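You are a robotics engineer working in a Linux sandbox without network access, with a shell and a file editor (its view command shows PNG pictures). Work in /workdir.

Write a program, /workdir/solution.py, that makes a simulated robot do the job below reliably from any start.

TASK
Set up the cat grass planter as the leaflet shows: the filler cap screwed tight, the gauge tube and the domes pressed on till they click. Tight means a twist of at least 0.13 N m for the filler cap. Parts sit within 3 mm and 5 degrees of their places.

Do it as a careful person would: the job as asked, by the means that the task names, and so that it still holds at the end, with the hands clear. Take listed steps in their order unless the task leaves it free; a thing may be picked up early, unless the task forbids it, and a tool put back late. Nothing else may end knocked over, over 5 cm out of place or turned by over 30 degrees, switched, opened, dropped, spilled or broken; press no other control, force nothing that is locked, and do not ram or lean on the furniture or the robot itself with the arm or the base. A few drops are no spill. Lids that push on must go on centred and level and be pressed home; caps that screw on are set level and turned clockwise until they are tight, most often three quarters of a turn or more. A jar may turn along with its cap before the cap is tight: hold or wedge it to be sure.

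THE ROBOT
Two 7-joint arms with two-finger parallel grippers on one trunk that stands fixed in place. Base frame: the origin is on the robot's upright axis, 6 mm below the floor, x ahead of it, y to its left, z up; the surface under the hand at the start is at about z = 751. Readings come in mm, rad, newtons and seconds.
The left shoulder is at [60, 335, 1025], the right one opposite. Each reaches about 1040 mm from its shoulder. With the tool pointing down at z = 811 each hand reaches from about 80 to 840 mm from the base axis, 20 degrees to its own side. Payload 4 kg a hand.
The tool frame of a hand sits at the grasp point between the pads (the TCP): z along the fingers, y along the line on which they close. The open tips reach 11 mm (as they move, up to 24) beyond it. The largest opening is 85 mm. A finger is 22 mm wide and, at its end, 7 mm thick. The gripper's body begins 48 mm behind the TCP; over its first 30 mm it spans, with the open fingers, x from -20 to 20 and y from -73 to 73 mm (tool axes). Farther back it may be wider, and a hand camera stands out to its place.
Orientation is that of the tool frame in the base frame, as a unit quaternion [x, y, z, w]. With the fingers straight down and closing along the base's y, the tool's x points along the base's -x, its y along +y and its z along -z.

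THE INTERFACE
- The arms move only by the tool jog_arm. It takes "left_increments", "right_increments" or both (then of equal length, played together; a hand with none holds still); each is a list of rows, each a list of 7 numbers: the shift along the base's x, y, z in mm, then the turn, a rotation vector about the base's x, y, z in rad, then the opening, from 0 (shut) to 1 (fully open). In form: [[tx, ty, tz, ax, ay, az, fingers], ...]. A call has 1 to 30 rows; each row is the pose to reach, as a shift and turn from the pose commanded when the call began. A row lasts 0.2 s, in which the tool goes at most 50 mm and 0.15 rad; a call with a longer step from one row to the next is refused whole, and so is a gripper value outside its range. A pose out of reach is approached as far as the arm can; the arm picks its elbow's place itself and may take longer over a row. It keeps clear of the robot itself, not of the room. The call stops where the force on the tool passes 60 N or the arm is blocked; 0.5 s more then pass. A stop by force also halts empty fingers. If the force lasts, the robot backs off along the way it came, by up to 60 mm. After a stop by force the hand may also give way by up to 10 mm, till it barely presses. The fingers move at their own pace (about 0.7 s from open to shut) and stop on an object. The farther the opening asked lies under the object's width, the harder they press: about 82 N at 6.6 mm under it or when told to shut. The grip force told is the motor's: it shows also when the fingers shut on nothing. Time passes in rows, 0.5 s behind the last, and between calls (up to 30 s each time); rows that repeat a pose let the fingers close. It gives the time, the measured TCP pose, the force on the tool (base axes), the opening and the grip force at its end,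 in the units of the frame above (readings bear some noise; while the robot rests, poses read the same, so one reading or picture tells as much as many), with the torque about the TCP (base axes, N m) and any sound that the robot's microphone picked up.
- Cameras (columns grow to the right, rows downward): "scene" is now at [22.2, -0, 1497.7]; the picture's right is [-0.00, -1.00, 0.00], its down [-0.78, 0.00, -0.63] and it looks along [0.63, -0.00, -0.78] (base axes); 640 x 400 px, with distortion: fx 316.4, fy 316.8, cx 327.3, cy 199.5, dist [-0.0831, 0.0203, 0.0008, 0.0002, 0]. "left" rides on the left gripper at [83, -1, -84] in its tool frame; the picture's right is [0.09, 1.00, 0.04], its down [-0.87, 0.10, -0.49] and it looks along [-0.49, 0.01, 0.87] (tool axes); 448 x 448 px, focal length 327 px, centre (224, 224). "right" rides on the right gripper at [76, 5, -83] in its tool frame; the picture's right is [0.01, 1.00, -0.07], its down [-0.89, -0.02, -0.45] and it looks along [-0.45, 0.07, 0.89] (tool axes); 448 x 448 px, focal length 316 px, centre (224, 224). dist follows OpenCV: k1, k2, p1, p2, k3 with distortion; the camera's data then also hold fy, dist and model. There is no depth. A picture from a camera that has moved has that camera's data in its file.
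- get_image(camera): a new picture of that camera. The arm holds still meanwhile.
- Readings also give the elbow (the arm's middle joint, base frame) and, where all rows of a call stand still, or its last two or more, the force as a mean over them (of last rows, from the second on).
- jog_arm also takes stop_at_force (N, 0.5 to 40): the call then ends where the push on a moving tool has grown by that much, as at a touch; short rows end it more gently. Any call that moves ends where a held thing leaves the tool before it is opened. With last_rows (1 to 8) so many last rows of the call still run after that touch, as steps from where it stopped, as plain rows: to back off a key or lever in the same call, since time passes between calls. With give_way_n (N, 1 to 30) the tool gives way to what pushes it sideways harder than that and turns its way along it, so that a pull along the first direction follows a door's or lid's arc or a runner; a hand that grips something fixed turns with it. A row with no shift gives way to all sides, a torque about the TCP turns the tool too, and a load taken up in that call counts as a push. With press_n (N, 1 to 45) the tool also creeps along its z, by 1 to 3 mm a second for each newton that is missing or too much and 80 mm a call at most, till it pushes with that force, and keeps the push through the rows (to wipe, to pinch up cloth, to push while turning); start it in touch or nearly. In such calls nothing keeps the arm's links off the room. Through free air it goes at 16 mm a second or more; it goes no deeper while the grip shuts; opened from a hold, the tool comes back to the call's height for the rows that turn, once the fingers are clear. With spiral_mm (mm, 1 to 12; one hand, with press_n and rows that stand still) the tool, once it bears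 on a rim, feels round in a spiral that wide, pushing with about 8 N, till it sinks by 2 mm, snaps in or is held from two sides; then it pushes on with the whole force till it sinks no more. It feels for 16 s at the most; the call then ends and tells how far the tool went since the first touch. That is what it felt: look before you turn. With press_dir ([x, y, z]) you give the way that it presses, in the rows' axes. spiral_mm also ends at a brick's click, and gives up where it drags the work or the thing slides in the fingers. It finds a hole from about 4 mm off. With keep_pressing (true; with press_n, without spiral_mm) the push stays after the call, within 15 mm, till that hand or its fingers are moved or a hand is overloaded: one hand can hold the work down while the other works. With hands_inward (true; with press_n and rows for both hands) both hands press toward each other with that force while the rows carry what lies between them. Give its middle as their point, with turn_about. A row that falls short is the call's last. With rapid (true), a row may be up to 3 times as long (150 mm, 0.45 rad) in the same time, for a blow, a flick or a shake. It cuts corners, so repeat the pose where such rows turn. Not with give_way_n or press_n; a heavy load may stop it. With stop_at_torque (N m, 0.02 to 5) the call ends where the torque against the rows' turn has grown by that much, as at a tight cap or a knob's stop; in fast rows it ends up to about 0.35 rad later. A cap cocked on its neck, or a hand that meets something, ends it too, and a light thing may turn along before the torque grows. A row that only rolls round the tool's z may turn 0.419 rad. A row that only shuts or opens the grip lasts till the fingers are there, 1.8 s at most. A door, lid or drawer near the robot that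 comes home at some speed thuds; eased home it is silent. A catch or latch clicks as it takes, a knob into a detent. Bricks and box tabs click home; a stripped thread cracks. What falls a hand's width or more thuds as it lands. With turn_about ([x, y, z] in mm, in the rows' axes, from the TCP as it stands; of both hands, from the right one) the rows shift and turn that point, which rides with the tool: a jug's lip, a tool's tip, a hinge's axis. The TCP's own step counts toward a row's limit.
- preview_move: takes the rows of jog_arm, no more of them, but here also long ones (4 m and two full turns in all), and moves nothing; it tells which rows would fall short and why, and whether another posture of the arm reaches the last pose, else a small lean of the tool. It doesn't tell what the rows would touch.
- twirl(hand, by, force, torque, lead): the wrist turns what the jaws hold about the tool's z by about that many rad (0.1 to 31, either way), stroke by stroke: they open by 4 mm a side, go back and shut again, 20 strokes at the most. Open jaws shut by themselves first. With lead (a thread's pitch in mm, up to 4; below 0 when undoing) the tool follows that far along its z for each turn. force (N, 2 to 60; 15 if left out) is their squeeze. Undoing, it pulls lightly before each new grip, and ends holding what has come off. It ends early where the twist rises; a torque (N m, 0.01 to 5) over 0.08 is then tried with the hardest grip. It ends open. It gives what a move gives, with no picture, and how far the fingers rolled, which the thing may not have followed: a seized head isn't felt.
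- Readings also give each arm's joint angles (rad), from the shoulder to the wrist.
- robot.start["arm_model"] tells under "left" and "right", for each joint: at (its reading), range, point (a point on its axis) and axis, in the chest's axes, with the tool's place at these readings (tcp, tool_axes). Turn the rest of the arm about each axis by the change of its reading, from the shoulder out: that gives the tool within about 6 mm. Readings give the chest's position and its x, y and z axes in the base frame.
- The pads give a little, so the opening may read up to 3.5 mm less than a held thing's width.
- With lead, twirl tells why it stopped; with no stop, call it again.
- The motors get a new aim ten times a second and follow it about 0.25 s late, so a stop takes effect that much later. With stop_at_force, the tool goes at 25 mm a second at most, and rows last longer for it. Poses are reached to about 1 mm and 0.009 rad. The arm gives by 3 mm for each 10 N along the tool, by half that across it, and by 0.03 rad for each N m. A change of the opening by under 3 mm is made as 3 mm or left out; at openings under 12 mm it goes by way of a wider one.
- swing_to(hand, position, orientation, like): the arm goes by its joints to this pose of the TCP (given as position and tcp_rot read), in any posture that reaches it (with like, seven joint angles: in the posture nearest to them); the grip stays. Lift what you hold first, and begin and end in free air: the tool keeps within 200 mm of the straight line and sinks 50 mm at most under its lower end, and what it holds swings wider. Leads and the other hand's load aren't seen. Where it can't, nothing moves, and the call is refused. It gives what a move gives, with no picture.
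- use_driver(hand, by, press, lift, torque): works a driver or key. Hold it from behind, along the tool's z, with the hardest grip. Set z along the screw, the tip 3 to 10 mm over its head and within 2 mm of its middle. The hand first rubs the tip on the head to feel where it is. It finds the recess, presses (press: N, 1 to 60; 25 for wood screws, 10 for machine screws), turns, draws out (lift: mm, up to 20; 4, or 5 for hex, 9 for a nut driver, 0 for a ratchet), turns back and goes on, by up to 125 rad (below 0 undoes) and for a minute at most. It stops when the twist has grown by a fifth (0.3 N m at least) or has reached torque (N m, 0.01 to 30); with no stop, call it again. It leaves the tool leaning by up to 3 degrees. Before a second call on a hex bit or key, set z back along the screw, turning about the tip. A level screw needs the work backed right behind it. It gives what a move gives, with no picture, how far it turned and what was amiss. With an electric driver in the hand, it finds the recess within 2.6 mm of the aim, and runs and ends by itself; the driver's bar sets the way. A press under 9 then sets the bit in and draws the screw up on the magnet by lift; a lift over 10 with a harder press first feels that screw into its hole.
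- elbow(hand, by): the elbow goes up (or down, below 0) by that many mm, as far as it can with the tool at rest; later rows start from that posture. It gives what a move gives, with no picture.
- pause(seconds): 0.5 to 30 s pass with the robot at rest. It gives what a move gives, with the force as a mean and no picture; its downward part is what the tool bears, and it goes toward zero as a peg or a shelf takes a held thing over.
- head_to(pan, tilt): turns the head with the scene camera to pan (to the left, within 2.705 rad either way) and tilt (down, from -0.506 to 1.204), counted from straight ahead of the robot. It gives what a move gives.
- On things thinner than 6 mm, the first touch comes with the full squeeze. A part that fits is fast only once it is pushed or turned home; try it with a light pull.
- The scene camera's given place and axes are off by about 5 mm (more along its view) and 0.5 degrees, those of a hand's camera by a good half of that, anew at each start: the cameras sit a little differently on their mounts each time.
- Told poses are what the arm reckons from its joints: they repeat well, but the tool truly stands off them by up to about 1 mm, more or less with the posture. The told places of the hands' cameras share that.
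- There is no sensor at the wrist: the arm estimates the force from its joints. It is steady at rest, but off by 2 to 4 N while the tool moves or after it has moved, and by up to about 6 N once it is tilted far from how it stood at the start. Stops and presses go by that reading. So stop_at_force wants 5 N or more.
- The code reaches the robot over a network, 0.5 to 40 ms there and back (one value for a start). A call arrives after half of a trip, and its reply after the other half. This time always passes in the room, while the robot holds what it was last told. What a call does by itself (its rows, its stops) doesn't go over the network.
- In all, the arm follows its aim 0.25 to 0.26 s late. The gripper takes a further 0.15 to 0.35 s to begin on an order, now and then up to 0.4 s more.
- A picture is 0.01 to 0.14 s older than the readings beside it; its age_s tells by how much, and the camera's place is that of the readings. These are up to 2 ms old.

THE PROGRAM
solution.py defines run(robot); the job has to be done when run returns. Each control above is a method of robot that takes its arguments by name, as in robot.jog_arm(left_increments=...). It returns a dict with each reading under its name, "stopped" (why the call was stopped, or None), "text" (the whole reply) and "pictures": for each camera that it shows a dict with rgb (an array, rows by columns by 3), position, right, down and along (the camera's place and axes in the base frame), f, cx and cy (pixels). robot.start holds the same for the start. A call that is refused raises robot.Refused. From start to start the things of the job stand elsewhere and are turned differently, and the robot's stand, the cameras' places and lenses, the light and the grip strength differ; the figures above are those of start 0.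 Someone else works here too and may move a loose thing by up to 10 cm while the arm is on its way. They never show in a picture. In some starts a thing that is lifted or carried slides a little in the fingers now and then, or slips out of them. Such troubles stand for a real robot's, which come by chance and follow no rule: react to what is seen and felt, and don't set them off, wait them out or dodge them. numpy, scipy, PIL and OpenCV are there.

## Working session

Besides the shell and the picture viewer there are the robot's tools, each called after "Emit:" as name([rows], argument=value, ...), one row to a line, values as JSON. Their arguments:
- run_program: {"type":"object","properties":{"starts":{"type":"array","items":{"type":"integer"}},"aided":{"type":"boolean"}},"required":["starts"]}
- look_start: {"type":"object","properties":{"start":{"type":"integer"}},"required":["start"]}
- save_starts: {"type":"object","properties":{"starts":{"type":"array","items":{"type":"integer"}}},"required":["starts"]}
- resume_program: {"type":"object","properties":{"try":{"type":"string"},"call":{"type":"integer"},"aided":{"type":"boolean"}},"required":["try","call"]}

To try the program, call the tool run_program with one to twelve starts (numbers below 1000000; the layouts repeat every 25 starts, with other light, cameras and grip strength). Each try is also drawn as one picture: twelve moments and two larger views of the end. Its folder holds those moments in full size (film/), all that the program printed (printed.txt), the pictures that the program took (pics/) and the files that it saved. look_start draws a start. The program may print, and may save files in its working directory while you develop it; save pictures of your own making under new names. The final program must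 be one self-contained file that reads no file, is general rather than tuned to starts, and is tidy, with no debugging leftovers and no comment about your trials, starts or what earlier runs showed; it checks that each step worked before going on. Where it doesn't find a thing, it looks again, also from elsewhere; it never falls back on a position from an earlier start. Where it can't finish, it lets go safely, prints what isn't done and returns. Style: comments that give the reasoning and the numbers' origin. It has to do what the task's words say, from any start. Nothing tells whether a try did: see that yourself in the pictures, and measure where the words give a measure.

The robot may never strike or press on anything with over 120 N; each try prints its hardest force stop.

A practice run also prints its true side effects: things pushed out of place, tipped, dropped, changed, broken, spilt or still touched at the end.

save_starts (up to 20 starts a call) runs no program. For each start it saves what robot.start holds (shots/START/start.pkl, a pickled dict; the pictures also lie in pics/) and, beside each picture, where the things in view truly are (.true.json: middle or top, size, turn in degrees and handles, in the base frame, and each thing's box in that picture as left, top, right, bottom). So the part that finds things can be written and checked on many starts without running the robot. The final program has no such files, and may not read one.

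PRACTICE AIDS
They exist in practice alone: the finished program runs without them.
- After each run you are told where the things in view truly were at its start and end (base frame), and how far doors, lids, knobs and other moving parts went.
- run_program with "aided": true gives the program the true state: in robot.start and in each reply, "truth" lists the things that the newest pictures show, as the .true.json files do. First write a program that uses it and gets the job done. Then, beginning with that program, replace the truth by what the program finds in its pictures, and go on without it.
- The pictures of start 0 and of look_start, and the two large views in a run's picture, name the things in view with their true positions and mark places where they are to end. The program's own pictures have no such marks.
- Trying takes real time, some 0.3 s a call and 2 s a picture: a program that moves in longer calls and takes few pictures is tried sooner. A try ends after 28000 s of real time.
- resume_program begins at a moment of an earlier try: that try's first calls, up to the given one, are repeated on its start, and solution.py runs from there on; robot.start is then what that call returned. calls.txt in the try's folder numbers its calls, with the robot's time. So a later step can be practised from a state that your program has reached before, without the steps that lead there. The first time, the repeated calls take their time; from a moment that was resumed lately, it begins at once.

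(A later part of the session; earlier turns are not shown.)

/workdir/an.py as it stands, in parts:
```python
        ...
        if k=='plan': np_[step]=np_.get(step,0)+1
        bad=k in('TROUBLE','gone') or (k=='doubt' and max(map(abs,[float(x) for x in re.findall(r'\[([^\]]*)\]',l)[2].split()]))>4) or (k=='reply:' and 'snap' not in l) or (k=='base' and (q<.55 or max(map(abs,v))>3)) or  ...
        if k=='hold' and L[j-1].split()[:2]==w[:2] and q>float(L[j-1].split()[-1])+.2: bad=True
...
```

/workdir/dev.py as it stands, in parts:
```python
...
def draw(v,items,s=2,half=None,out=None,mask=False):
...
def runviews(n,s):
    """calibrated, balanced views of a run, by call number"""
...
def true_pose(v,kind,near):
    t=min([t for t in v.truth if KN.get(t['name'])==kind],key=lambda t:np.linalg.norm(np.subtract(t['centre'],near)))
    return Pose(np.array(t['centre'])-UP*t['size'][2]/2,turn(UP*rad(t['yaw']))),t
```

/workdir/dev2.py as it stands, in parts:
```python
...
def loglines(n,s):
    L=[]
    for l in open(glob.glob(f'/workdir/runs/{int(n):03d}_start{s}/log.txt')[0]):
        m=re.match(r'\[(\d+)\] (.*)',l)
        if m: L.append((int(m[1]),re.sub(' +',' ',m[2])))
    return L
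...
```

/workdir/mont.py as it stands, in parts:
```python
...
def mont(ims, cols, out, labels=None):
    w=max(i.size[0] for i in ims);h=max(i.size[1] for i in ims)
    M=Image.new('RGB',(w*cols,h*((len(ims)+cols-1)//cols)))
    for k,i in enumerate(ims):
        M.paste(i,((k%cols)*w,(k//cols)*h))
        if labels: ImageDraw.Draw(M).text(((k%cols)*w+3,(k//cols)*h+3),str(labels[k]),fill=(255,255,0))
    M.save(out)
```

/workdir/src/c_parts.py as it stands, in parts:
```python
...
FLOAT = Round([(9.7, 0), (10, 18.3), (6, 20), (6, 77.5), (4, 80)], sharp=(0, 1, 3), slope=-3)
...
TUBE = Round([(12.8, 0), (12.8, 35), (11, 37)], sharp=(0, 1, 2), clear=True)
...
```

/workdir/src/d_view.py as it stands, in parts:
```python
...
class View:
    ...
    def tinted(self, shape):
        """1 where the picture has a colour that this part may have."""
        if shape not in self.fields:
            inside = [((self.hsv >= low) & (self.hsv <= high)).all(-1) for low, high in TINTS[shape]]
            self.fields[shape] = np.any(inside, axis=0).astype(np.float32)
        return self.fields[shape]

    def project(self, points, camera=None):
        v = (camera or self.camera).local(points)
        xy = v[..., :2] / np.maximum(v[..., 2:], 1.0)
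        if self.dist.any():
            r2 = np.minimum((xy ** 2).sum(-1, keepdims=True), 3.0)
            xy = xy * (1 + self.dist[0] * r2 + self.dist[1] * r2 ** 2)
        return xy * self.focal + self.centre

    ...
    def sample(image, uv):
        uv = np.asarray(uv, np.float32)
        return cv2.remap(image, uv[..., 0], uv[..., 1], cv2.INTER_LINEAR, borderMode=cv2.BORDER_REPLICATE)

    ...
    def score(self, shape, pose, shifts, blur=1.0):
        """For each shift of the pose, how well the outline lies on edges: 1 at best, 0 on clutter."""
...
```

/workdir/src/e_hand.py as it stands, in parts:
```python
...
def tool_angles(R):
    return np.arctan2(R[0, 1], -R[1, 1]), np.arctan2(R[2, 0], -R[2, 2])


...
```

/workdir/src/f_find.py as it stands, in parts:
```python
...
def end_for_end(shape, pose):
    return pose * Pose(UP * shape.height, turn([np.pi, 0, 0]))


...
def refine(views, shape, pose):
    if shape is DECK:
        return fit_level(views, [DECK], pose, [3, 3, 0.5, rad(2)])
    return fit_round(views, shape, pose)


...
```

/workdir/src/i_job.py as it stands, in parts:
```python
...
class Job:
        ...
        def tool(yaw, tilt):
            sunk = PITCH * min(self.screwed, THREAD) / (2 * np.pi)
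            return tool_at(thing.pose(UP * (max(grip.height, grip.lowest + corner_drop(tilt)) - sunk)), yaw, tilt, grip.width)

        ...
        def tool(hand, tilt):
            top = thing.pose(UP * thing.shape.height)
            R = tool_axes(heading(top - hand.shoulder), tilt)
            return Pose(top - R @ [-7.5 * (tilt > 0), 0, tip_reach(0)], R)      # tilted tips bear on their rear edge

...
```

Emit:
run_program(starts=[238,240,241,243,244,246,247,249,250,254,255,261], aided=true)

```text
start 238: the program ran to its end; ended at 643 s after 304 calls; force stops 0; side effects: none; picture: runs/025_start238/film.png
truly, at the start (base frame, mm): level float middle [617.0, -81.0, 798.0], turned 104.0 degrees; bamboo deck middle [571.0, 97.0, 773.0], turned 91.0 degrees; seed pot middle [530.0, 296.0, 787.0], turned -79.0 degrees; seeded peat pellet middle [774.0, -83.0, 791.0], turned 2.0 degrees; seed pot middle [601.0, 462.0, 787.0], turned 142.0 degrees; seeded peat pellet middle [784.0, -162.0, 791.0], turned 11.0 degrees; seed pot middle [703.0, 331.0, 787.0], turned -20.0 degrees; seeded peat pellet middle [638.0, -182.0, 791.0], turned -48.0 degrees; filler cap middle [709.0, 444.0, 767.0], turned -144.0 degrees; gauge tube middle [600.0, -297.0, 771.0], turned -27.0 degrees; sprouting dome middle [547.0, 421.0, 775.0], turned -163.0 degrees; sprouting dome middle [536.0, 494.0, 775.0], turned -70.0 degrees; sprouting dome middle [780.0, -255.0, 775.0], turned 39.0 degrees; grass trough middle [702.0, 115.0, 789.0], turned -83.0 degrees; planter work board middle [702.0, 115.0, 760.0], turned -83.0 degrees
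truly, at the end (base frame, mm): level float middle [713.0, 1.0, 806.0], turned 88.0 degrees; bamboo deck middle [701.0, 115.0, 828.0], turned -83.0 degrees; seed pot middle [693.0, 176.0, 821.0], turned -51.0 degrees; seeded peat pellet middle [693.0, 176.0, 829.0], turned 62.0 degrees; seed pot middle [702.0, 116.0, 821.0], turned 127.0 degrees; seeded peat pellet middle [702.0, 116.0, 829.0], turned 56.0 degrees; seed pot middle [707.0, 53.0, 821.0], turned -19.0 degrees; seeded peat pellet middle [707.0, 53.0, 829.0], turned -32.0 degrees; filler cap middle [687.0, 231.0, 841.0], turned -175.0 degrees; gauge tube middle [714.0, 2.0, 851.0], turned -92.0 degrees; sprouting dome middle [702.0, 116.0, 863.0], turned 62.0 degrees; sprouting dome middle [693.0, 176.0, 863.0], turned -130.0 degrees; sprouting dome middle [707.0, 53.0, 863.0], turned 116.0 degrees
The planter is set up.

start 240: the program ran to its end; ended at 767 s after 370 calls; force stops 0; side effects: none; picture: runs/025_start240/film.png
truly, at the start (base frame, mm): level float middle [624.0, -86.0, 798.0], turned 12.0 degrees; bamboo deck middle [550.0, 135.0, 773.0], turned 100.0 degrees; seed pot middle [620.0, 534.0, 788.0], turned -14.0 degrees; seeded peat pellet middle [740.0, -20.0, 792.0], turned 107.0 degrees; seed pot middle [579.0, 436.0, 788.0], turned 105.0 degrees; seeded peat pellet middle [701.0, -155.0, 792.0], turned 131.0 degrees; seed pot middle [592.0, 340.0, 788.0], turned 21.0 degrees; seeded peat pellet middle [746.0, -261.0, 784.0], turned -75.0 degrees; filler cap middle [473.0, 398.0, 767.0], turned -158.0 degrees; gauge tube middle [629.0, -155.0, 771.0], turned -43.0 degrees; sprouting dome middle [559.0, 507.0, 776.0], turned 142.0 degrees; sprouting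 dome middle [471.0, 498.0, 776.0], turned -54.0 degrees; sprouting dome middle [599.0, -231.0, 776.0], turned 72.0 degrees; grass trough middle [678.0, 162.0, 789.0], turned -80.0 degrees; planter work board middle [678.0, 162.0, 760.0], turned -80.0 degrees
truly, at the end (base frame, mm): level float middle [702.0, 48.0, 806.0], turned 12.0 degrees; bamboo deck middle [683.0, 161.0, 828.0], turned -80.0 degrees; seed pot middle [672.0, 222.0, 822.0], turned -74.0 degrees; seeded peat pellet middle [672.0, 223.0, 830.0], turned 107.0 degrees; seed pot middle [683.0, 160.0, 822.0], turned 0.0 degrees; seeded peat pellet middle [683.0, 160.0, 830.0], turned 130.0 degrees; seed pot middle [694.0, 99.0, 822.0], turned 21.0 degrees; seeded peat pellet middle [695.0, 99.0, 830.0], turned 46.0 degrees; filler cap middle [662.0, 276.0, 842.0], turned -52.0 degrees; gauge tube middle [703.0, 48.0, 851.0], turned -92.0 degrees; sprouting dome middle [672.0, 222.0, 863.0], turned 112.0 degrees; sprouting dome middle [683.0, 160.0, 863.0], turned 155.0 degrees; sprouting dome middle [694.0, 99.0, 863.0], turned 27.0 degrees
dome on the orange pot: it didn't click
dome on the orange pot: it didn't click
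dome on the orange pot: it didn't click
dome on the orange pot: it didn't click
dome on the orange pot: it didn't click
dome on the orange pot: it doesn't sit in its seat
Not done: dome on the orange pot

start 241: the program ran to its end; ended at 613 s after 306 calls; force stops 0; side effects: none; picture: runs/025_start241/film.png
truly, at the start (base frame, mm): level float middle [551.0, -112.0, 797.0], turned 30.0 degrees; bamboo deck middle [573.0, 164.0, 772.0], turned -82.0 degrees; seed pot middle [677.0, 393.0, 787.0], turned -144.0 degrees; seeded peat pellet middle [722.0, -68.0, 791.0], turned 57.0 degrees; seed pot middle [720.0, 510.0, 787.0], turned 116.0 degrees; seeded peat pellet middle [689.0, -149.0, 791.0], turned 159.0 degrees; seeded peat pellet middle [722.0, -233.0, 791.0], turned -130.0 degrees; filler cap middle [652.0, 530.0, 766.0], turned 145.0 degrees; gauge tube middle [588.0, -164.0, 776.0], turned -102.0 degrees; sprouting dome middle [591.0, 451.0, 775.0], turned 119.0 degrees; sprouting dome middle [784.0, 415.0, 775.0], turned -58.0 degrees; sprouting dome middle [684.0, -269.0, 775.0], turned -164.0 degrees; grass trough middle [723.0, 123.0, 788.0], turned -94.0 degrees; planter work board middle [723.0, 123.0, 759.0], turned -94.0 degrees
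truly, at the end (base frame, mm): level float middle [709.0, 9.0, 805.0], turned 13.0 degrees; bamboo deck middle [721.0, 123.0, 827.0], turned -96.0 degrees; seed pot middle [728.0, 184.0, 821.0], turned 156.0 degrees; seeded peat pellet middle [721.0, 122.0, 829.0], turned 42.0 degrees; seed pot middle [722.0, 123.0, 821.0], turned 70.0 degrees; seeded peat pellet middle [727.0, 184.0, 829.0], turned -158.0 degrees; seed pot middle [716.0, 62.0, 821.0], turned 53.0 degrees; seeded peat pellet middle [716.0, 61.0, 829.0], turned -129.0 degrees; filler cap middle [733.0, 239.0, 841.0], turned 113.0 degrees; gauge tube middle [709.0, 9.0, 850.0], turned -72.0 degrees; sprouting dome middle [722.0, 123.0, 862.0], turned 86.0 degrees; sprouting dome middle [728.0, 184.0, 862.0], turned -57.0 degrees; sprouting dome middle [716.0, 62.0, 862.0], turned -74.0 degrees
The planter is set up.

start 243: the program ran to its end; ended at 690 s after 326 calls; force stops 0; side effects: none; picture: runs/025_start243/film.png
truly, at the start (base frame, mm): level float middle [593.0, -230.0, 801.0], turned -121.0 degrees; bamboo deck middle [590.0, -31.0, 776.0], turned 71.0 degrees; seed pot middle [718.0, 214.0, 791.0], turned -133.0 degrees; seeded peat pellet middle [477.0, -297.0, 795.0], turned 153.0 degrees; seed pot middle [642.0, 313.0, 791.0], turned 38.0 degrees; seeded peat pellet middle [671.0, -378.0, 795.0], turned 31.0 degrees; seed pot middle [829.0, 280.0, 791.0], turned 71.0 degrees; seeded peat pellet middle [465.0, -415.0, 795.0], turned -58.0 degrees; filler cap middle [781.0, 213.0, 770.0], turned 65.0 degrees; gauge tube middle [666.0, -434.0, 774.0], turned 16.0 degrees; sprouting dome middle [761.0, 310.0, 779.0], turned -120.0 degrees; sprouting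 dome middle [601.0, 173.0, 779.0], turned 160.0 degrees; sprouting dome middle [524.0, -296.0, 779.0], turned -122.0 degrees; grass trough middle [701.0, -71.0, 792.0], turned -103.0 degrees
truly, at the end (base frame, mm): level float middle [676.0, -183.0, 809.0], turned -91.0 degrees; bamboo deck middle [703.0, -71.0, 831.0], turned -103.0 degrees; seed pot middle [717.0, -10.0, 825.0], turned -147.0 degrees; seeded peat pellet middle [717.0, -11.0, 833.0], turned -178.0 degrees; seed pot middle [703.0, -70.0, 825.0], turned 22.0 degrees; seeded peat pellet middle [703.0, -70.0, 833.0], turned 44.0 degrees; seed pot middle [689.0, -131.0, 825.0], turned -19.0 degrees; seeded peat pellet middle [689.0, -132.0, 833.0], turned -103.0 degrees; filler cap middle [730.0, 43.0, 845.0], turned 36.0 degrees; gauge tube middle [677.0, -182.0, 854.0], turned 136.0 degrees; sprouting dome middle [689.0, -131.0, 866.0], turned 121.0 degrees; sprouting dome middle [717.0, -10.0, 866.0], turned 150.0 degrees; sprouting dome middle [703.0, -70.0, 866.0], turned -18.0 degrees; tea towel middle [625.0, 743.0, 891.0], its own corners [[488.0, 892.0, 889.0], [489.0, 887.0, 890.0], [495.0, 887.0, 892.0], [500.0, 885.0, 894.0]], 27% lying open; ironing board middle [527.0, 764.0, 447.0], turned -13.0 degrees
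The planter is set up.

start 244: the program ran to its end; ended at 744 s after 357 calls; force stops 0; side effects: none; picture: runs/025_start244/film.png
truly, at the start (base frame, mm): level float middle [602.0, -148.0, 800.0], turned 133.0 degrees; bamboo deck middle [594.0, 88.0, 775.0], turned 84.0 degrees; seed pot middle [721.0, 464.0, 789.0], turned 149.0 degrees; seeded peat pellet middle [723.0, -141.0, 793.0], turned 120.0 degrees; seed pot middle [680.0, 396.0, 789.0], turned 144.0 degrees; seeded peat pellet middle [729.0, -250.0, 793.0], turned 41.0 degrees; seed pot middle [577.0, 310.0, 789.0], turned -121.0 degrees; seeded peat pellet middle [689.0, -169.0, 793.0], turned -7.0 degrees; filler cap middle [752.0, 334.0, 769.0], turned 104.0 degrees; gauge tube middle [590.0, -299.0, 773.0], turned 146.0 degrees; sprouting dome middle [552.0, 400.0, 777.0], turned -164.0 degrees; sprouting dome middle [598.0, 474.0, 777.0], turned 57.0 degrees; sprouting dome middle [561.0, -233.0, 777.0], turned 97.0 degrees; grass trough middle [709.0, 94.0, 791.0], turned -92.0 degrees; planter work board middle [709.0, 94.0, 762.0], turned -92.0 degrees
truly, at the end (base frame, mm): level float middle [706.0, -19.0, 808.0], turned 147.0 degrees; bamboo deck middle [712.0, 95.0, 830.0], turned -92.0 degrees; seed pot middle [714.0, 158.0, 823.0], turned 89.0 degrees; seeded peat pellet middle [711.0, 95.0, 831.0], turned 75.0 degrees; seed pot middle [712.0, 96.0, 823.0], turned 99.0 degrees; seeded peat pellet middle [711.0, 33.0, 831.0], turned 117.0 degrees; seed pot middle [710.0, 34.0, 823.0], turned 118.0 degrees; seeded peat pellet middle [714.0, 159.0, 831.0], turned -37.0 degrees; filler cap middle [716.0, 212.0, 843.0], turned 90.0 degrees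; gauge tube middle [707.0, -19.0, 852.0], turned -147.0 degrees; sprouting dome middle [710.0, 34.0, 864.0], turned 45.0 degrees; sprouting dome middle [712.0, 96.0, 864.0], turned 42.0 degrees; sprouting dome middle [714.0, 158.0, 864.0], turned 128.0 degrees
The planter is set up.

start 246: the program ran to its end; ended at 609 s after 311 calls; force stops 0; side effects: none; picture: runs/025_start246/film.png
truly, at the start (base frame, mm): level float middle [514.0, 26.0, 802.0], turned -70.0 degrees; bamboo deck middle [505.0, 245.0, 777.0], turned 103.0 degrees; seed pot middle [605.0, 521.0, 791.0], turned 167.0 degrees; seeded peat pellet middle [660.0, 31.0, 795.0], turned 140.0 degrees; seed pot middle [501.0, 639.0, 791.0], turned 97.0 degrees; seeded peat pellet middle [691.0, -3.0, 795.0], turned -147.0 degrees; seed pot middle [456.0, 430.0, 791.0], turned -107.0 degrees; seeded peat pellet middle [630.0, -74.0, 795.0], turned 112.0 degrees; filler cap middle [612.0, 602.0, 771.0], turned -106.0 degrees; gauge tube middle [692.0, -106.0, 775.0], turned 164.0 degrees; sprouting dome middle [553.0, 468.0, 779.0], turned 75.0 degrees; sprouting dome middle [459.0, 583.0, 779.0], turned -52.0 degrees; sprouting dome middle [566.0, -24.0, 779.0], turned 57.0 degrees; grass trough middle [645.0, 256.0, 793.0], turned -80.0 degrees; planter work board middle [645.0, 256.0, 764.0], turned -80.0 degrees
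truly, at the end (base frame, mm): level float middle [665.0, 145.0, 810.0], turned -70.0 degrees; bamboo deck middle [646.0, 257.0, 832.0], turned -80.0 degrees; seed pot middle [605.0, 521.0, 791.0], turned 167.0 degrees; seeded peat pellet middle [660.0, 31.0, 795.0], turned 140.0 degrees; seed pot middle [501.0, 639.0, 791.0], turned 97.0 degrees; seeded peat pellet middle [691.0, -3.0, 795.0], turned -147.0 degrees; seed pot middle [457.0, 430.0, 791.0], turned -107.0 degrees; seeded peat pellet middle [630.0, -74.0, 795.0], turned 112.0 degrees; filler cap middle [626.0, 372.0, 845.0], turned -152.0 degrees; gauge tube middle [542.0, 148.0, 780.0], turned -63.0 degrees; sprouting dome middle [553.0, 468.0, 779.0], turned 75.0 degrees; sprouting dome middle [459.0, 583.0, 779.0], turned -52.0 degrees; sprouting dome middle [566.0, -24.0, 779.0], turned 57.0 degrees; grass trough middle [645.0, 256.0, 793.0], turned -80.0 degrees; planter work board middle [645.0, 256.0, 764.0], turned -80.0 degrees
deck: it slipped out of the fingers
gauge tube: it is nowhere to be seen
gauge tube: it is nowhere to be seen
gauge tube: it is nowhere to be seen
gauge tube: it is nowhere to be seen
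gauge tube: it is nowhere to be seen
gauge tube: it is nowhere to be seen
Not done: gauge tube, yellow pot, green pot, orange pot, pellet in the yellow pot, pellet in the green pot, pellet in the orange pot, dome on the yellow pot, dome on the green pot, dome on the orange pot

start 247: the program ran to its end; ended at 692 s after 328 calls; force stops 0; side effects: none; picture: runs/025_start247/film.png
truly, at the start (base frame, mm): level float middle [552.0, -28.0, 786.0], turned 9.0 degrees; bamboo deck middle [525.0, 184.0, 761.0], turned -86.0 degrees; seed pot middle [520.0, 456.0, 775.0], turned 55.0 degrees; seeded peat pellet middle [611.0, -62.0, 779.0], turned -105.0 degrees; seed pot middle [465.0, 439.0, 775.0], turned -150.0 degrees; seeded peat pellet middle [613.0, -109.0, 779.0], turned -99.0 degrees; seed pot middle [632.0, 445.0, 775.0], turned 35.0 degrees; seeded peat pellet middle [570.0, -145.0, 779.0], turned -44.0 degrees; filler cap middle [512.0, 371.0, 755.0], turned -9.0 degrees; gauge tube middle [646.0, -230.0, 759.0], turned 47.0 degrees; sprouting dome middle [625.0, 511.0, 763.0], turned 173.0 degrees; sprouting dome middle [473.0, 510.0, 763.0], turned -116.0 degrees; sprouting dome middle [764.0, -183.0, 763.0], turned 28.0 degrees; grass trough middle [661.0, 164.0, 777.0], turned -82.0 degrees; planter work board middle [661.0, 164.0, 748.0], turned -82.0 degrees
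truly, at the end (base frame, mm): level float middle [678.0, 52.0, 794.0], turned 9.0 degrees; bamboo deck middle [662.0, 164.0, 816.0], turned -82.0 degrees; seed pot middle [654.0, 226.0, 809.0], turned -6.0 degrees; seeded peat pellet middle [654.0, 226.0, 817.0], turned -76.0 degrees; seed pot middle [663.0, 164.0, 809.0], turned -136.0 degrees; seeded peat pellet middle [671.0, 104.0, 817.0], turned -86.0 degrees; seed pot middle [671.0, 103.0, 809.0], turned 6.0 degrees; seeded peat pellet middle [663.0, 164.0, 817.0], turned -14.0 degrees; filler cap middle [646.0, 280.0, 829.0], turned 96.0 degrees; gauge tube middle [678.0, 51.0, 838.0], turned 91.0 degrees; sprouting dome middle [654.0, 226.0, 850.0], turned 97.0 degrees; sprouting dome middle [671.0, 103.0, 850.0], turned -101.0 degrees; sprouting dome middle [663.0, 164.0, 850.0], turned 26.0 degrees
survey: the trough doesn't show where the head saw it
The planter is set up.

start 249: the program ran to its end; ended at 740 s after 362 calls; force stops 0; side effects: none; picture: runs/025_start249/film.png
truly, at the start (base frame, mm): level float middle [517.0, -3.0, 790.0], turned 65.0 degrees; bamboo deck middle [501.0, 262.0, 765.0], turned -64.0 degrees; seed pot middle [524.0, 639.0, 780.0], turned -143.0 degrees; seeded peat pellet middle [590.0, 41.0, 784.0], turned 60.0 degrees; seed pot middle [602.0, 490.0, 780.0], turned 12.0 degrees; seeded peat pellet middle [553.0, -37.0, 784.0], turned -172.0 degrees; seed pot middle [585.0, 677.0, 780.0], turned 46.0 degrees; seeded peat pellet middle [559.0, -99.0, 784.0], turned 87.0 degrees; filler cap middle [462.0, 602.0, 759.0], turned -106.0 degrees; gauge tube middle [669.0, -3.0, 763.0], turned -92.0 degrees; sprouting dome middle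 [604.0, 618.0, 768.0], turned 123.0 degrees; sprouting dome middle [465.0, 534.0, 768.0], turned 52.0 degrees; sprouting dome middle [751.0, -100.0, 768.0], turned 11.0 degrees; grass trough middle [637.0, 279.0, 781.0], turned -81.0 degrees; planter work board middle [637.0, 279.0, 752.0], turned -81.0 degrees
truly, at the end (base frame, mm): level float middle [652.0, 167.0, 798.0], turned 95.0 degrees; bamboo deck middle [637.0, 280.0, 820.0], turned -82.0 degrees; seed pot middle [629.0, 342.0, 814.0], turned 98.0 degrees; seeded peat pellet middle [628.0, 341.0, 822.0], turned 91.0 degrees; seed pot middle [638.0, 279.0, 814.0], turned -50.0 degrees; seeded peat pellet middle [646.0, 219.0, 822.0], turned -170.0 degrees; seed pot middle [646.0, 218.0, 814.0], turned -30.0 degrees; seeded peat pellet middle [637.0, 280.0, 822.0], turned 134.0 degrees; filler cap middle [621.0, 396.0, 833.0], turned -152.0 degrees; gauge tube middle [653.0, 167.0, 843.0], turned -30.0 degrees; sprouting dome middle [629.0, 342.0, 855.0], turned 79.0 degrees; sprouting dome middle [638.0, 279.0, 855.0], turned 45.0 degrees; sprouting dome middle [646.0, 218.0, 855.0], turned 101.0 degrees; grass trough middle [637.0, 279.0, 781.0], turned -82.0 degrees; planter work board middle [638.0, 279.0, 752.0], turned -81.0 degrees
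dome on the green pot: it slipped out of the fingers
The planter is set up.

start 250: the program ran to its end; ended at 745 s after 354 calls; force stops 0; side effects: none; picture: runs/025_start250/film.png
truly, at the start (base frame, mm): level float middle [497.0, 163.0, 799.0], turned 62.0 degrees; bamboo deck middle [534.0, 10.0, 774.0], turned -88.0 degrees; seed pot middle [521.0, 217.0, 789.0], turned 97.0 degrees; seeded peat pellet middle [677.0, -172.0, 793.0], turned -107.0 degrees; seed pot middle [678.0, 333.0, 789.0], turned -117.0 degrees; seeded peat pellet middle [658.0, -295.0, 793.0], turned -20.0 degrees; seed pot middle [533.0, 302.0, 789.0], turned -82.0 degrees; seeded peat pellet middle [539.0, -324.0, 793.0], turned -22.0 degrees; filler cap middle [575.0, 328.0, 768.0], turned -110.0 degrees; gauge tube middle [678.0, -229.0, 772.0], turned 173.0 degrees; sprouting dome middle [711.0, 409.0, 777.0], turned 106.0 degrees; sprouting dome middle [529.0, 426.0, 777.0], turned -38.0 degrees; sprouting dome middle [646.0, -362.0, 777.0], turned 150.0 degrees; grass trough middle [660.0, 32.0, 790.0], turned -92.0 degrees; planter work board middle [660.0, 32.0, 761.0], turned -92.0 degrees
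truly, at the end (base frame, mm): level float middle [656.0, -82.0, 807.0], turned 46.0 degrees; bamboo deck middle [661.0, 33.0, 829.0], turned -92.0 degrees; seed pot middle [664.0, 94.0, 823.0], turned 82.0 degrees; seeded peat pellet middle [664.0, 95.0, 831.0], turned -46.0 degrees; seed pot middle [661.0, 33.0, 823.0], turned 179.0 degrees; seeded peat pellet middle [662.0, 34.0, 831.0], turned 55.0 degrees; seed pot middle [658.0, -29.0, 823.0], turned -72.0 degrees; seeded peat pellet middle [658.0, -30.0, 831.0], turned -32.0 degrees; filler cap middle [666.0, 150.0, 842.0], turned -155.0 degrees; gauge tube middle [657.0, -81.0, 852.0], turned -167.0 degrees; sprouting dome middle [664.0, 94.0, 864.0], turned 90.0 degrees; sprouting dome middle [658.0, -29.0, 864.0], turned 174.0 degrees; sprouting dome middle [661.0, 33.0, 864.0], turned 165.0 degrees; tea towel middle [431.0, 818.0, 889.0], its own corners [[269.0, 937.0, 887.0], [270.0, 933.0, 888.0], [277.0, 934.0, 890.0], [282.0, 934.0, 892.0]], 27% lying open
The planter is set up.

start 254: the program ran to its end; ended at 696 s after 332 calls; force stops 0; side effects: none; picture: runs/025_start254/film.png
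truly, at the start (base frame, mm): level float middle [610.0, 7.0, 803.0], turned -35.0 degrees; bamboo deck middle [545.0, 130.0, 778.0], turned 90.0 degrees; seed pot middle [661.0, 469.0, 792.0], turned -140.0 degrees; seeded peat pellet middle [734.0, -108.0, 796.0], turned 39.0 degrees; seeded peat pellet middle [723.0, -173.0, 796.0], turned 88.0 degrees; seed pot middle [710.0, 539.0, 792.0], turned 161.0 degrees; seeded peat pellet middle [625.0, -256.0, 796.0], turned 119.0 degrees; filler cap middle [584.0, 373.0, 772.0], turned -139.0 degrees; gauge tube middle [627.0, -171.0, 776.0], turned -159.0 degrees; sprouting dome middle [582.0, 425.0, 780.0], turned 110.0 degrees; sprouting dome middle [577.0, 531.0, 780.0], turned -68.0 degrees; sprouting dome middle [559.0, -226.0, 780.0], turned -59.0 degrees; grass trough middle [700.0, 144.0, 794.0], turned -92.0 degrees; planter work board middle [700.0, 144.0, 765.0], turned -92.0 degrees
truly, at the end (base frame, mm): level float middle [696.0, 31.0, 811.0], turned -36.0 degrees; bamboo deck middle [702.0, 145.0, 833.0], turned -93.0 degrees; seed pot middle [705.0, 207.0, 826.0], turned 161.0 degrees; seeded peat pellet middle [705.0, 208.0, 834.0], turned 84.0 degrees; seed pot middle [703.0, 145.0, 826.0], turned -159.0 degrees; seeded peat pellet middle [703.0, 146.0, 834.0], turned 156.0 degrees; seed pot middle [701.0, 83.0, 826.0], turned 87.0 degrees; seeded peat pellet middle [700.0, 83.0, 834.0], turned -135.0 degrees; filler cap middle [707.0, 262.0, 846.0], turned -78.0 degrees; gauge tube middle [697.0, 31.0, 855.0], turned -82.0 degrees; sprouting dome middle [701.0, 83.0, 867.0], turned -26.0 degrees; sprouting dome middle [703.0, 145.0, 867.0], turned -98.0 degrees; sprouting dome middle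 [705.0, 207.0, 867.0], turned -43.0 degrees
The planter is set up.

start 255: the program ran to its end; ended at 742 s after 354 calls; force stops 0; side effects: none; picture: runs/025_start255/film.png
truly, at the start (base frame, mm): level float middle [573.0, -47.0, 796.0], turned -79.0 degrees; bamboo deck middle [607.0, 168.0, 771.0], turned 94.0 degrees; seed pot middle [702.0, 499.0, 785.0], turned -136.0 degrees; seeded peat pellet middle [722.0, -41.0, 789.0], turned 165.0 degrees; seed pot middle [744.0, 444.0, 785.0], turned -63.0 degrees; seeded peat pellet middle [732.0, -180.0, 789.0], turned -50.0 degrees; seed pot middle [585.0, 376.0, 785.0], turned -135.0 degrees; seeded peat pellet middle [710.0, -129.0, 789.0], turned -128.0 degrees; filler cap middle [564.0, 428.0, 765.0], turned 43.0 degrees; gauge tube middle [572.0, -228.0, 769.0], turned 102.0 degrees; sprouting dome middle [618.0, 537.0, 773.0], turned -43.0 degrees; sprouting dome middle [534.0, 515.0, 773.0], turned -108.0 degrees; sprouting dome middle [619.0, -162.0, 773.0], turned 82.0 degrees; grass trough middle [716.0, 166.0, 787.0], turned -87.0 degrees; planter work board middle [716.0, 166.0, 758.0], turned -87.0 degrees
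truly, at the end (base frame, mm): level float middle [722.0, 51.0, 804.0], turned -109.0 degrees; bamboo deck middle [717.0, 165.0, 826.0], turned -87.0 degrees; seed pot middle [713.0, 227.0, 819.0], turned 179.0 degrees; seeded peat pellet middle [713.0, 227.0, 827.0], turned 165.0 degrees; seed pot middle [716.0, 165.0, 819.0], turned -124.0 degrees; seeded peat pellet middle [720.0, 104.0, 827.0], turned 40.0 degrees; seed pot middle [720.0, 104.0, 819.0], turned -120.0 degrees; seeded peat pellet middle [716.0, 165.0, 827.0], turned -38.0 degrees; filler cap middle [711.0, 282.0, 839.0], turned 119.0 degrees; gauge tube middle [723.0, 51.0, 849.0], turned 27.0 degrees; sprouting dome middle [716.0, 165.0, 861.0], turned -73.0 degrees; sprouting dome middle [720.0, 104.0, 861.0], turned -94.0 degrees; sprouting dome middle [713.0, 227.0, 861.0], turned 97.0 degrees
The planter is set up.

start 261: the program ran to its end; ended at 921 s after 437 calls; force stops 0; side effects: none; picture: runs/025_start261/film.png
truly, at the start (base frame, mm): level float middle [699.0, -172.0, 796.0], turned 125.0 degrees; bamboo deck middle [623.0, 44.0, 771.0], turned 88.0 degrees; seed pot middle [700.0, 239.0, 785.0], turned 175.0 degrees; seeded peat pellet middle [734.0, -188.0, 789.0], turned -142.0 degrees; seed pot middle [817.0, 250.0, 785.0], turned 33.0 degrees; seeded peat pellet middle [695.0, -296.0, 789.0], turned 95.0 degrees; seed pot middle [692.0, 319.0, 785.0], turned 3.0 degrees; seeded peat pellet middle [630.0, -377.0, 789.0], turned -46.0 degrees; filler cap middle [744.0, 384.0, 765.0], turned -102.0 degrees; gauge tube middle [549.0, -374.0, 769.0], turned 152.0 degrees; sprouting dome middle [626.0, 295.0, 773.0], turned -145.0 degrees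; sprouting dome middle [677.0, 413.0, 773.0], turned -100.0 degrees; sprouting dome middle [583.0, -224.0, 773.0], turned -146.0 degrees; grass trough middle [744.0, 10.0, 787.0], turned -98.0 degrees; planter work board middle [744.0, 10.0, 758.0], turned -98.0 degrees
truly, at the end (base frame, mm): level float middle [731.0, -103.0, 804.0], turned 140.0 degrees; bamboo deck middle [746.0, 10.0, 826.0], turned -98.0 degrees; seed pot middle [754.0, 71.0, 819.0], turned 175.0 degrees; seeded peat pellet middle [754.0, 71.0, 827.0], turned -157.0 degrees; seed pot middle [747.0, 10.0, 819.0], turned -59.0 degrees; seeded peat pellet middle [748.0, 10.0, 827.0], turned 139.0 degrees; seed pot middle [739.0, -51.0, 819.0], turned 2.0 degrees; seeded peat pellet middle [738.0, -52.0, 827.0], turned 94.0 degrees; filler cap middle [762.0, 126.0, 839.0], turned -162.0 degrees; gauge tube middle [731.0, -103.0, 848.0], turned 83.0 degrees; sprouting dome middle [739.0, -51.0, 860.0], turned 93.0 degrees; sprouting dome middle [754.0, 71.0, 860.0], turned -71.0 degrees; sprouting dome middle [747.0, 10.0, 860.0], turned 153.0 degrees
pellet in the orange pot: it slipped out of the fingers
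The planter is set up.
```

```bash
cd /workdir && sed -i "s/k=='base' and (q<.55/k=='base' and (q<.45/; s/k=='centre' and (q<.45/k=='centre' and (q<.35/" an.py && python3 an.py 25 | cut -c1-150; sed -n '/== dome on the orange/,$p' runs/025_start240/log.txt | tr -s ' '; sed -n '/== gauge/,$p' runs/025_start246/log.txt | tr -s ' ' | head -50; head -8 runs/025_start247/log.txt
```

```text
runs/025_start238 {'gauge tube': 2}
  gauge tube: [123] glance tube [0.21 1.32 0.08] q 0.38
  gauge tube: [131] inserted [ 0.37 -0.11 14.21] [-0.7 0.1 4.7]
  gauge tube: [149] hold [ 1.43 -1.99] 1.6 q 0.86
runs/025_start240 {'gauge tube': 2}
  dome on the orange pot: [329] reply: stopped in row 15 (left hand): the arm was blocked; the commanded pose is now the measured one None
  dome on the orange pot: [330] pressed 45 [-0.6 3.3 6.5]
  dome on the orange pot: [331] TROUBLE dome on the orange pot it didn't click
  dome on the orange pot: [338] reply: stopped in row 4 (left hand): the arm was blocked; the commanded pose is now the measured one None
  dome on the orange pot: [338] pressed 45 [-1.2 -1.9 4.2]
  dome on the orange pot: [339] TROUBLE dome on the orange pot it didn't click
  dome on the orange pot: [346] reply: stopped in row 4 (left hand): the arm was blocked; the commanded pose is now the measured one None
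  dome on the orange pot: [346] pressed 45 [-0.5 -0.1 3.7]
  dome on the orange pot: [347] TROUBLE dome on the orange pot it didn't click
  dome on the orange pot: [354] reply: stopped in row 4 (left hand): the arm was blocked; the commanded pose is now the measured one None
  dome on the orange pot: [354] pressed 45 [-1.9 -0.6 3.1]
  dome on the orange pot: [355] TROUBLE dome on the orange pot it didn't click
  dome on the orange pot: [362] reply: stopped in row 4 (left hand): the arm was blocked; the commanded pose is now the measured one None
  dome on the orange pot: [362] pressed 45 [-2.1 1.2 3.3]
  dome on the orange pot: [363] TROUBLE dome on the orange pot it didn't click
  dome on the orange pot: [365] base [ 1.34 -3.6 -0.01] 0.04 q 0.58
  dome on the orange pot: [367] felt left 10 [ 0.36 -0.43 4.9 ]
  dome on the orange pot: [367] TROUBLE dome on the orange pot it doesn't sit in its seat
runs/025_start241 {'dome on the green pot': 2}
  gauge tube: [123] base [-3.95 -0.89 -0.4 ] -2.09 q 0.90
  dome on the green pot: [254] glance dome [ 0.1 -0.89 -0. ] q 0.00
runs/025_start243 {'gauge tube': 2}
  gauge tube: [161] glance tube [ 1.81 -2.52 -0.03] q 0.77
runs/025_start244 {'gauge tube': 4}
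  gauge tube: [129] inserted [ 0.68 0.8 13.58] [-0.3 -1.5 2. ]
  gauge tube: [147] glance tube [ 0.34 -0.11 0.01] q 0.00
  pellet in the yellow pot: [262] base [ 0.6 -0.53 -0.24] 0.00 q 0.42
runs/025_start246 {'deck': 2, 'gauge tube': 3}
  float: [40] hold [-2.17 2.97] 0.2 q 0.58
  float: [43] inserted [-0.07 -0.67 14.81] [-1.1 0.1 -0.3]
  float: [48] inserted [-0.54 -0.21 14.78] [ 0. -0.3 1.1]
  float: [53] inserted [-0.68 -0.38 15.6 ] [-1.4 0.7 0.7]
  float: [58] inserted [-0.43 0.31 -3.76] [-0.7 0.9 1.5]
  deck: [69] reply: stopped in row 7 (left hand): the held thing left the tool; the commanded pose is now the measured one None
  deck: [69] TROUBLE deck it slipped out of the fingers
  gauge tube: [177] glance tube [-2.95 -0.84 0.08] q 0.73
  gauge tube: [196] inserted [-0.35 0.85 12.75] [-0.4 1.2 2. ]
  gauge tube: [207] examined tube [542.39 148.98 781.07] lean 180 to 134 q 0.24
  gauge tube: [213] examined tube [542.75 149.17 781.09] lean 180 to 167 q 0.30
  gauge tube: [219] examined tube [542.75 149.1 781.06] lean 180 to 168 q 0.28
  gauge tube: [219] TROUBLE gauge tube it is nowhere to be seen
  gauge tube: [225] examined tube [542.87 149.23 781.06] lean 180 to 165 q 0.30
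  gauge tube: [231] examined tube [542.85 149.07 781.1 ] lean 180 to 170 q 0.32
  gauge tube: [237] examined tube [542.59 149.08 781.06] lean 180 to 167 q 0.28
  gauge tube: [237] TROUBLE gauge tube it is nowhere to be seen
  gauge tube: [243] examined tube [542.63 149.22 781.07] lean 180 to 169 q 0.31
  gauge tube: [249] examined tube [542.69 148.99 781.03] lean 180 to 177 q 0.30
  gauge tube: [255] examined tube [542.75 149.09 781.06] lean 180 to 178 q 0.31
  gauge tube: [255] TROUBLE gauge tube it is nowhere to be seen
  gauge tube: [261] examined tube [542.65 149.2 781.08] lean 180 to 173 q 0.26
  gauge tube: [267] examined tube [542.7 149.15 781.09] lean 0 to -18 q 0.28
  gauge tube: [273] examined tube [542.79 149.24 781.08] lean 180 to 171 q 0.31
  gauge tube: [273] TROUBLE gauge tube it is nowhere to be seen
  gauge tube: [279] examined tube [542.61 149.19 781.08] lean 180 to 170 q 0.28
  gauge tube: [285] examined tube [542.42 149.25 781.06] lean 180 to 172 q 0.27
  gauge tube: [291] examined tube [542.59 149.32 781.07] lean 180 to 164 q 0.30
  gauge tube: [291] TROUBLE gauge tube it is nowhere to be seen
  gauge tube: [297] examined tube [542.58 149.15 781.08] lean 180 to 171 q 0.29
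  gauge tube: [303] examined tube [542.6 149.21 781.07] lean 180 to 164 q 0.27
  gauge tube: [309] examined tube [542.75 149.11 781.07] lean 180 to 168 q 0.30
  gauge tube: [309] TROUBLE gauge tube it is nowhere to be seen
runs/025_start247 {'gauge tube': 2}
  survey: [13] TROUBLE survey the trough doesn't show where the head saw it
  gauge tube: [143] inserted [ 0.37 0.13 14.97] [ 1.2 -0.8 1.4]
  gauge tube: [146] hold [-2.34 -1.5 ] 1.3 q 0.82
  yellow pot: [179] doubt pot [629.63 440.93 775.45] [ 1.89 4.48 -0.08] q 0.88
  dome on the orange pot: [321] hold [-2.44 -3.31] -0.4 q 0.55
runs/025_start249 {'gauge tube': 3, 'green pot': 2, 'dome on the green pot': 2}
  green pot: [194] glance pot [ 0.33 -0.05 -0. ] q 0.00
  dome on the green pot: [308] reply: stopped in row 5 (left hand): the held thing left the tool; the commanded pose is now the measured one None
  dome on the green pot: [308] TROUBLE dome on the green pot it slipped out of the fingers
runs/025_start250 {'gauge tube': 3}
  gauge tube: [141] examined tube [542.45 35.72 772.09] lean 90 to 178 q 0.42
  gauge tube: [152] hold [ 1.65 -0.65] 2.5 q 0.85
  gauge tube: [155] inserted [ 0.36 -0.14 14.73] [-1.9 1.2 0.7]
  gauge tube: [158] hold [-1.51 -0.56] -2.4 q 0.82
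  gauge tube: [167] examined tube [541.41 38.96 772.12] lean 90 to 89 q 0.49
  gauge tube: [179] inserted [ 0.47 -0.16 2.54] [-2.7 0.7 1.8]
  dome on the yellow pot: [294] base [-0.08 -0.76 -0.4 ] 0.02 q 0.44
  dome on the yellow pot: [301] base [ 0.07 0.5 -0.34] 0.06 q 0.42
runs/025_start254 {'gauge tube': 2}
  deck: [55] inserted [ 0.45 -0.54 4.28] [ 0.4 -1.1 -0.4]
runs/025_start255 {'survey': 1, 'gauge tube': 4}
  gauge tube: [138] glance tube [ 0.13 -0.24 0. ] q 0.00
  gauge tube: [178] inserted [ 0.58 0.15 13.45] [ 0.2 -1.4 5.2]
runs/025_start261 {'survey': 1, 'deck': 2, 'gauge tube': 4, 'pellet in the orange pot': 2}
  deck: [77] gone dome [676.63 412.73 773.13] [ 0.82 0.02 -0.01] q 0.19
  gauge tube: [187] inserted [ 0.56 -0.18 14.24] [-0.7 -1.3 3.9]
  gauge tube: [203] glance tube [ 0.69 -0.13 -0. ] q -0.02
  pellet in the orange pot: [341] reply: stopped in row 20 (right hand): the held thing left the tool; the commanded pose is now the measured one None
  pellet in the orange pot: [341] TROUBLE pellet in the orange pot it slipped out of the fingers
  dome on the green pot: [401] hold [-4.53 -1.32] -1.0 q 0.60
[309] == dome on the orange pot
[311] plan left dome 0.8 True [-15. 30.] 59.8 [-60. 30.] at [ 599.91 -230.37 776.13] lean 0 to -11
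[314] glance dome [-0.17 -0.45 -0.05] q 0.68
[316] grip [-0.05 -0.36 -0.31] 44.4 25.8
[318] hold [-0.22 0.82] 0.1 q 0.61
[318] hold [-0.7 1.54] 0.5 q 0.68
[318] base [ 0.08 0.2 -0.05] 0.18 q 0.57
[318] centre pot [ 0.1 -0.03 0. ] q 0.57
[321] inserted [ 0.54 -0.54 -0.96] [-0.2 -1.1 0.4]
[325] base [ 0.67 -0.4 -0.41] 0.23 q 0.71
[327] reply: stopped in row 7 (left hand): the force on the tool changed by as much as was asked; the commanded pose now lies on the row's line, as far along as the tool got snap
[327] felt left 10 [ 0.96 -0.26 -1.8 ]
[328] pressed 40 [-5.4 3.8 40.8] 
[329] reply: stopped in row 15 (left hand): the arm was blocked; the commanded pose is now the measured one None
[330] pressed 45 [-0.6 3.3 6.5] 
[331] TROUBLE dome on the orange pot it didn't click
[333] base [ 0.42 -0.64 -0.24] 0.08 q 0.60
[335] felt left 10 [-0.14 0.82 -1.54]
[336] pressed 40 [-6.9 1.1 40.5] 
[338] reply: stopped in row 4 (left hand): the arm was blocked; the commanded pose is now the measured one None
[338] pressed 45 [-1.2 -1.9 4.2] 
[339] TROUBLE dome on the orange pot it didn't click
[341] base [-0.15 -0.05 -0.34] -0.40 q 0.68
[343] felt left 10 [ 1.16 -0.29 -1.48]
[344] pressed 40 [-6.4 1.3 40.6] 
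[346] reply: stopped in row 4 (left hand): the arm was blocked; the commanded pose is now the measured one None
[346] pressed 45 [-0.5 -0.1 3.7] 
[347] TROUBLE dome on the orange pot it didn't click
[349] base [ 0.39 -0.66 -0.08] 0.11 q 0.69
[351] felt left 10 [ 0.63 0.53 -1.08]
[352] pressed 40 [-8.3 4.1 41. ] 
[354] reply: stopped in row 4 (left hand): the arm was blocked; the commanded pose is now the measured one None
[354] pressed 45 [-1.9 -0.6 3.1] 
[355] TROUBLE dome on the orange pot it didn't click
[357] base [ 1.8 -1.21 0.02] 0.57 q 0.64
[359] felt left 10 [-0.83 0.3 0.62]
[360] pressed 40 [-9.5 2.4 42.5] 
[362] reply: stopped in row 4 (left hand): the arm was blocked; the commanded pose is now the measured one None
[362] pressed 45 [-2.1 1.2 3.3] 
[363] TROUBLE dome on the orange pot it didn't click
[365] base [ 1.34 -3.6 -0.01] 0.04 q 0.58
[367] felt left 10 [ 0.36 -0.43 4.9 ]
[367] TROUBLE dome on the orange pot it doesn't sit in its seat
[146] == gauge tube
[152] examine [0.58 0.4 0.61 0.55 0.61 0.62 0.62] [0, 0, 0, 0, 0]
[152] examined tube [ 692.76 -105.41 775.22] lean 90 to -104 q 0.58
[156] plan left tube 11.0 False [-16. 30.] 53.0 [-90. 15.] at [ 693.29 -105.55 775.12] lean 90 to -106
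[159] glance tube [0.63 0.51 0.03] q 0.55
[161] grip [ 1.09 -0.56 0.28] 36.8 31.2
[163] hold [0.55 0.54] 0.1 q 0.54
[163] hold [-1.83 4.27] 0.5 q 0.46
[164] set down [ 0.05 -0.16 -1.03] lean 90
[170] examine [ 0.5 -0.09 0.47 0.45 0.31 0.43 0.46] [0, 0, 0, 0, 0]
[170] examined tube [526.43 239.5 775.27] lean 90 to 178 q 0.50
[174] plan right tube 5.2 False [-178. -45.] 41.7 [90. 45.] at [525.89 240.77 775.04] lean 90 to -178
[177] glance tube [-2.95 -0.84 0.08] q 0.73
[179] grip [-0.22 0.07 0.38] 26.1 30.4
[181] hold [ 0.03 -0.3 ] -0.0 q 0.69
[181] hold [-5.89 5.21] 0.7 q 0.70
[182] set down [ 0.57 0.75 -0.47] lean 0
[186] plan right tube 0.4 True [90. 20.] 41.7 [45. 20.] at [540.58 148.32 781.07] lean 0 to -65
[189] glance tube [-0.45 0.03 0.09] q 0.67
[191] grip [-0.28 0.51 0.84] 25.5 21.2
[193] hold [-0.54 -0.65] 0.3 q 0.57
[193] hold [-0.75 -0.68] 1.3 q 0.63
[193] base [-1.79 -1.42 -0.42] -0.27 q 0.93
[196] inserted [-0.35 0.85 12.75] [-0.4 1.2 2. ]
[198] hold [0.65 0.29] 0.1 q 0.73
[198] hold [ 1.29 -0.29] -0.2 q 0.73
[199] set down [0.4 0.05 0.33] lean 180
[207] examine [0.24 0.18 0.14 0.11 0.33 0.21 0.1 ] [0, 0, 0, 0, 0]
[207] examined tube [542.39 148.98 781.07] lean 180 to 134 q 0.24
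[209] found tube [543. 149. 781.] lean 0 q 0.78 hue 0
[213] examine [0.3 0.25 0.42 0.19 0.36 0.36 0.34] [0, 0, 0, 0, 0]
[213] examined tube [542.75 149.17 781.09] lean 180 to 167 q 0.30
[215] found tube [543. 150. 781.] lean 0 q 0.77 hue 0
[219] examine [0.28 0.24 0.35 0.28 0.35 0.36 0.34] [0, 0, 0, 0, 0]
[219] examined tube [542.75 149.1 781.06] lean 180 to 168 q 0.28
[219] TROUBLE gauge tube it is nowhere to be seen
[221] found tube [543. 150. 781.] lean 0 q 0.78 hue 0
[225] examine [0.3 0.22 0.35 0.19 0.34 0.39 0.34] [0, 0, 0, 0, 0]
[225] examined tube [542.87 149.23 781.06] lean 180 to 165 q 0.30
[227] found tube [543. 149. 781.] lean 0 q 0.76 hue 0
[231] examine [0.32 0.24 0.48 0.32 0.35 0.31 0.36] [0, 0, 0, 0, 0]
[231] examined tube [542.85 149.07 781.1 ] lean 180 to 170 q 0.32
[233] found tube [543. 150. 781.] lean 0 q 0.77 hue 0
[237] examine [0.28 0.27 0.36 0.28 0.29 0.37 0.33] [0, 0, 0, 0, 0]
[237] examined tube [542.59 149.08 781.06] lean 180 to 167 q 0.28
[237] TROUBLE gauge tube it is nowhere to be seen
[239] found tube [543. 150. 781.] lean 0 q 0.79 hue 0
[243] examine [0.31 0.23 0.36 0.16 0.33 0.35 0.33] [0, 0, 0, 0, 0]
[243] examined tube [542.63 149.22 781.07] lean 180 to 169 q 0.31
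[245] found tube [543. 149. 781.] lean 0 q 0.77 hue 0
[3] trough [608.68 162.96 738.11] 0.6301272145328403
[13] calibration [0.93 0.12 0.63 0.17 0.89 0.15 0.87 0.22 0.78 0.2 ]
[13] TROUBLE survey the trough doesn't show where the head saw it
[16] trough [658.68 172.14 737.  ] 0.7289010900783316
[26] calibration [0.63 0.8  0.79 0.93 0.9  0.94 0.92 0.95 0.82 0.9 ]
[26] calibrated left [-2.59 -2.47  2.27] [-0.45 -0.24  0.04] [660.52 164.5  744.96]
[38] calibration [0.67 0.76 0.76 0.92 0.85 0.91 0.96 0.9  0.44 0.93]
[38] calibrated right [-3.25  1.09  6.63] [-0.22  0.18 -0.07] [660.55 164.28 747.01]
```

```bash
cd /workdir && cat > t25.py <<'EOF'
from dev2 import *
ims=[];lab=[]
V,T,C=runviews(25,246)
for i,x in loglines(25,246):
    if 30<i<60: print(i,x)
for i in [k for k in V if 200<k<214]:
    v=V[i]
    p,t=true_pose(v,'tube',[542,148,780]); p=end_for_end(TUBE,p); p2,q=refine([v],TUBE,p)
    sk=v.project(p(TUBE.skin)); print(i,t,np.median(v.sample(v.hsv,sk[None])[0],0),v.sample(v.tinted(TUBE),sk[None]).mean(),v.score(TUBE,p2,np.zeros((1,3))))
    ims.append(draw(v,[(TUBE,p)],s=4,half=50)); lab.append(f"{i} {q:.2f}")
    ims.append(draw(v,[],s=400/448)); lab.append('')
for i in [40,45]:
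    v=V[i]; p,t=true_pose(v,'float',v.tool.p); print(t,np.degrees(tool_angles(v.tool.R)))
    ims.append(draw(v,[(FLOAT,p)],s=4,half=50)); lab.append(f"{i}")
mont(ims[:12],4,'pics/a.png',lab)
EOF
python3 t25.py
```

```text
31 examine [ 0.8 0.79 0.35 -0.02 0.22 0.45] [1, 1, 1, 1, 1]
31 examined float [514.56 27.27 802.43] lean 0 to 165 q 0.80
33 plan left float 0.2 True [-15. 10.] 28.0 [-15. 10.] at [514.8 27.71 802.13] lean 0 to -52
36 glance float [-0.01 -0.19 -0.06] q 0.77
38 grip [ 0.07 -0.54 0.71] 11.6 35.9
40 hold [-0.07 0.29] -0.4 q 0.36
40 hold [-2.17 2.97] 0.2 q 0.58
40 base [ 1.04 -0.02 0.02] 0.02 q 0.89
43 inserted [-0.07 -0.67 14.81] [-1.1 0.1 -0.3]
45 hold [ 0.19 -0.04] -0.0 q 0.80
45 hold [ 0.72 -0.65] -0.2 q 0.80
45 base [0.15 0.09 0.02] -0.00 q 0.89
48 inserted [-0.54 -0.21 14.78] [ 0. -0.3 1.1]
50 hold [-0.22 0.06] -0.1 q 0.67
50 hold [-0.87 0.86] 0.1 q 0.63
50 base [-0.25 0.03 0.01] -0.01 q 0.85
53 inserted [-0.68 -0.38 15.6 ] [-1.4 0.7 0.7]
55 hold [-0.25 -0.08] -0.1 q 0.79
55 hold [-0.37 0.03] -0.1 q 0.79
55 base [-0.09 0.04 0.01] 0.02 q 0.87
58 inserted [-0.43 0.31 -3.76] [-0.7 0.9 1.5]
205 {'name': 'gauge tube', 'centre': [542.0, 148.0, 780.0], 'size': [26.0, 26.0, 37.0], 'yaw': -63.0, 'tilt': 180, 'foot_top_z': [762.0, 799.0]} [50.33  0.13 94.17] 0.024497768 [0.58]
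207 {'name': 'gauge tube', 'centre': [542.0, 148.0, 780.0], 'size': [26.0, 26.0, 37.0], 'yaw': -63.0, 'tilt': 180, 'foot_top_z': [762.0, 799.0]} [51.64  0.15 99.11] 0.17271206 [0.57]
209 {'name': 'gauge tube', 'centre': [542.0, 148.0, 780.0], 'size': [26.0, 26.0, 37.0], 'yaw': -63.0, 'tilt': 180, 'foot_top_z': [762.0, 799.0]} [178.97   0.09  92.5 ] 0.44288504 [0.78]
211 {'name': 'gauge tube', 'centre': [542.0, 148.0, 780.0], 'size': [26.0, 26.0, 37.0], 'yaw': -63.0, 'tilt': 180, 'foot_top_z': [762.0, 799.0]} [54.61  0.14 93.14] 0.05340402 [0.58]
213 {'name': 'gauge tube', 'centre': [542.0, 148.0, 780.0], 'size': [26.0, 26.0, 37.0], 'yaw': -63.0, 'tilt': 180, 'foot_top_z': [762.0, 799.0]} [47.35  0.19 99.45] 0.16981027 [0.58]
{'name': 'level float', 'centre': [637.0, 152.0, 900.0], 'size': [20.0, 20.0, 80.0], 'yaw': -70.0, 'tilt': 1, 'foot_top_z': [860.0, 941.0]} [-14.98  10.04]
{'name': 'level float', 'centre': [640.0, 151.0, 904.0], 'size': [20.0, 20.0, 80.0], 'yaw': -70.0, 'tilt': 0, 'foot_top_z': [864.0, 944.0]} [-15.04  10.24]
```

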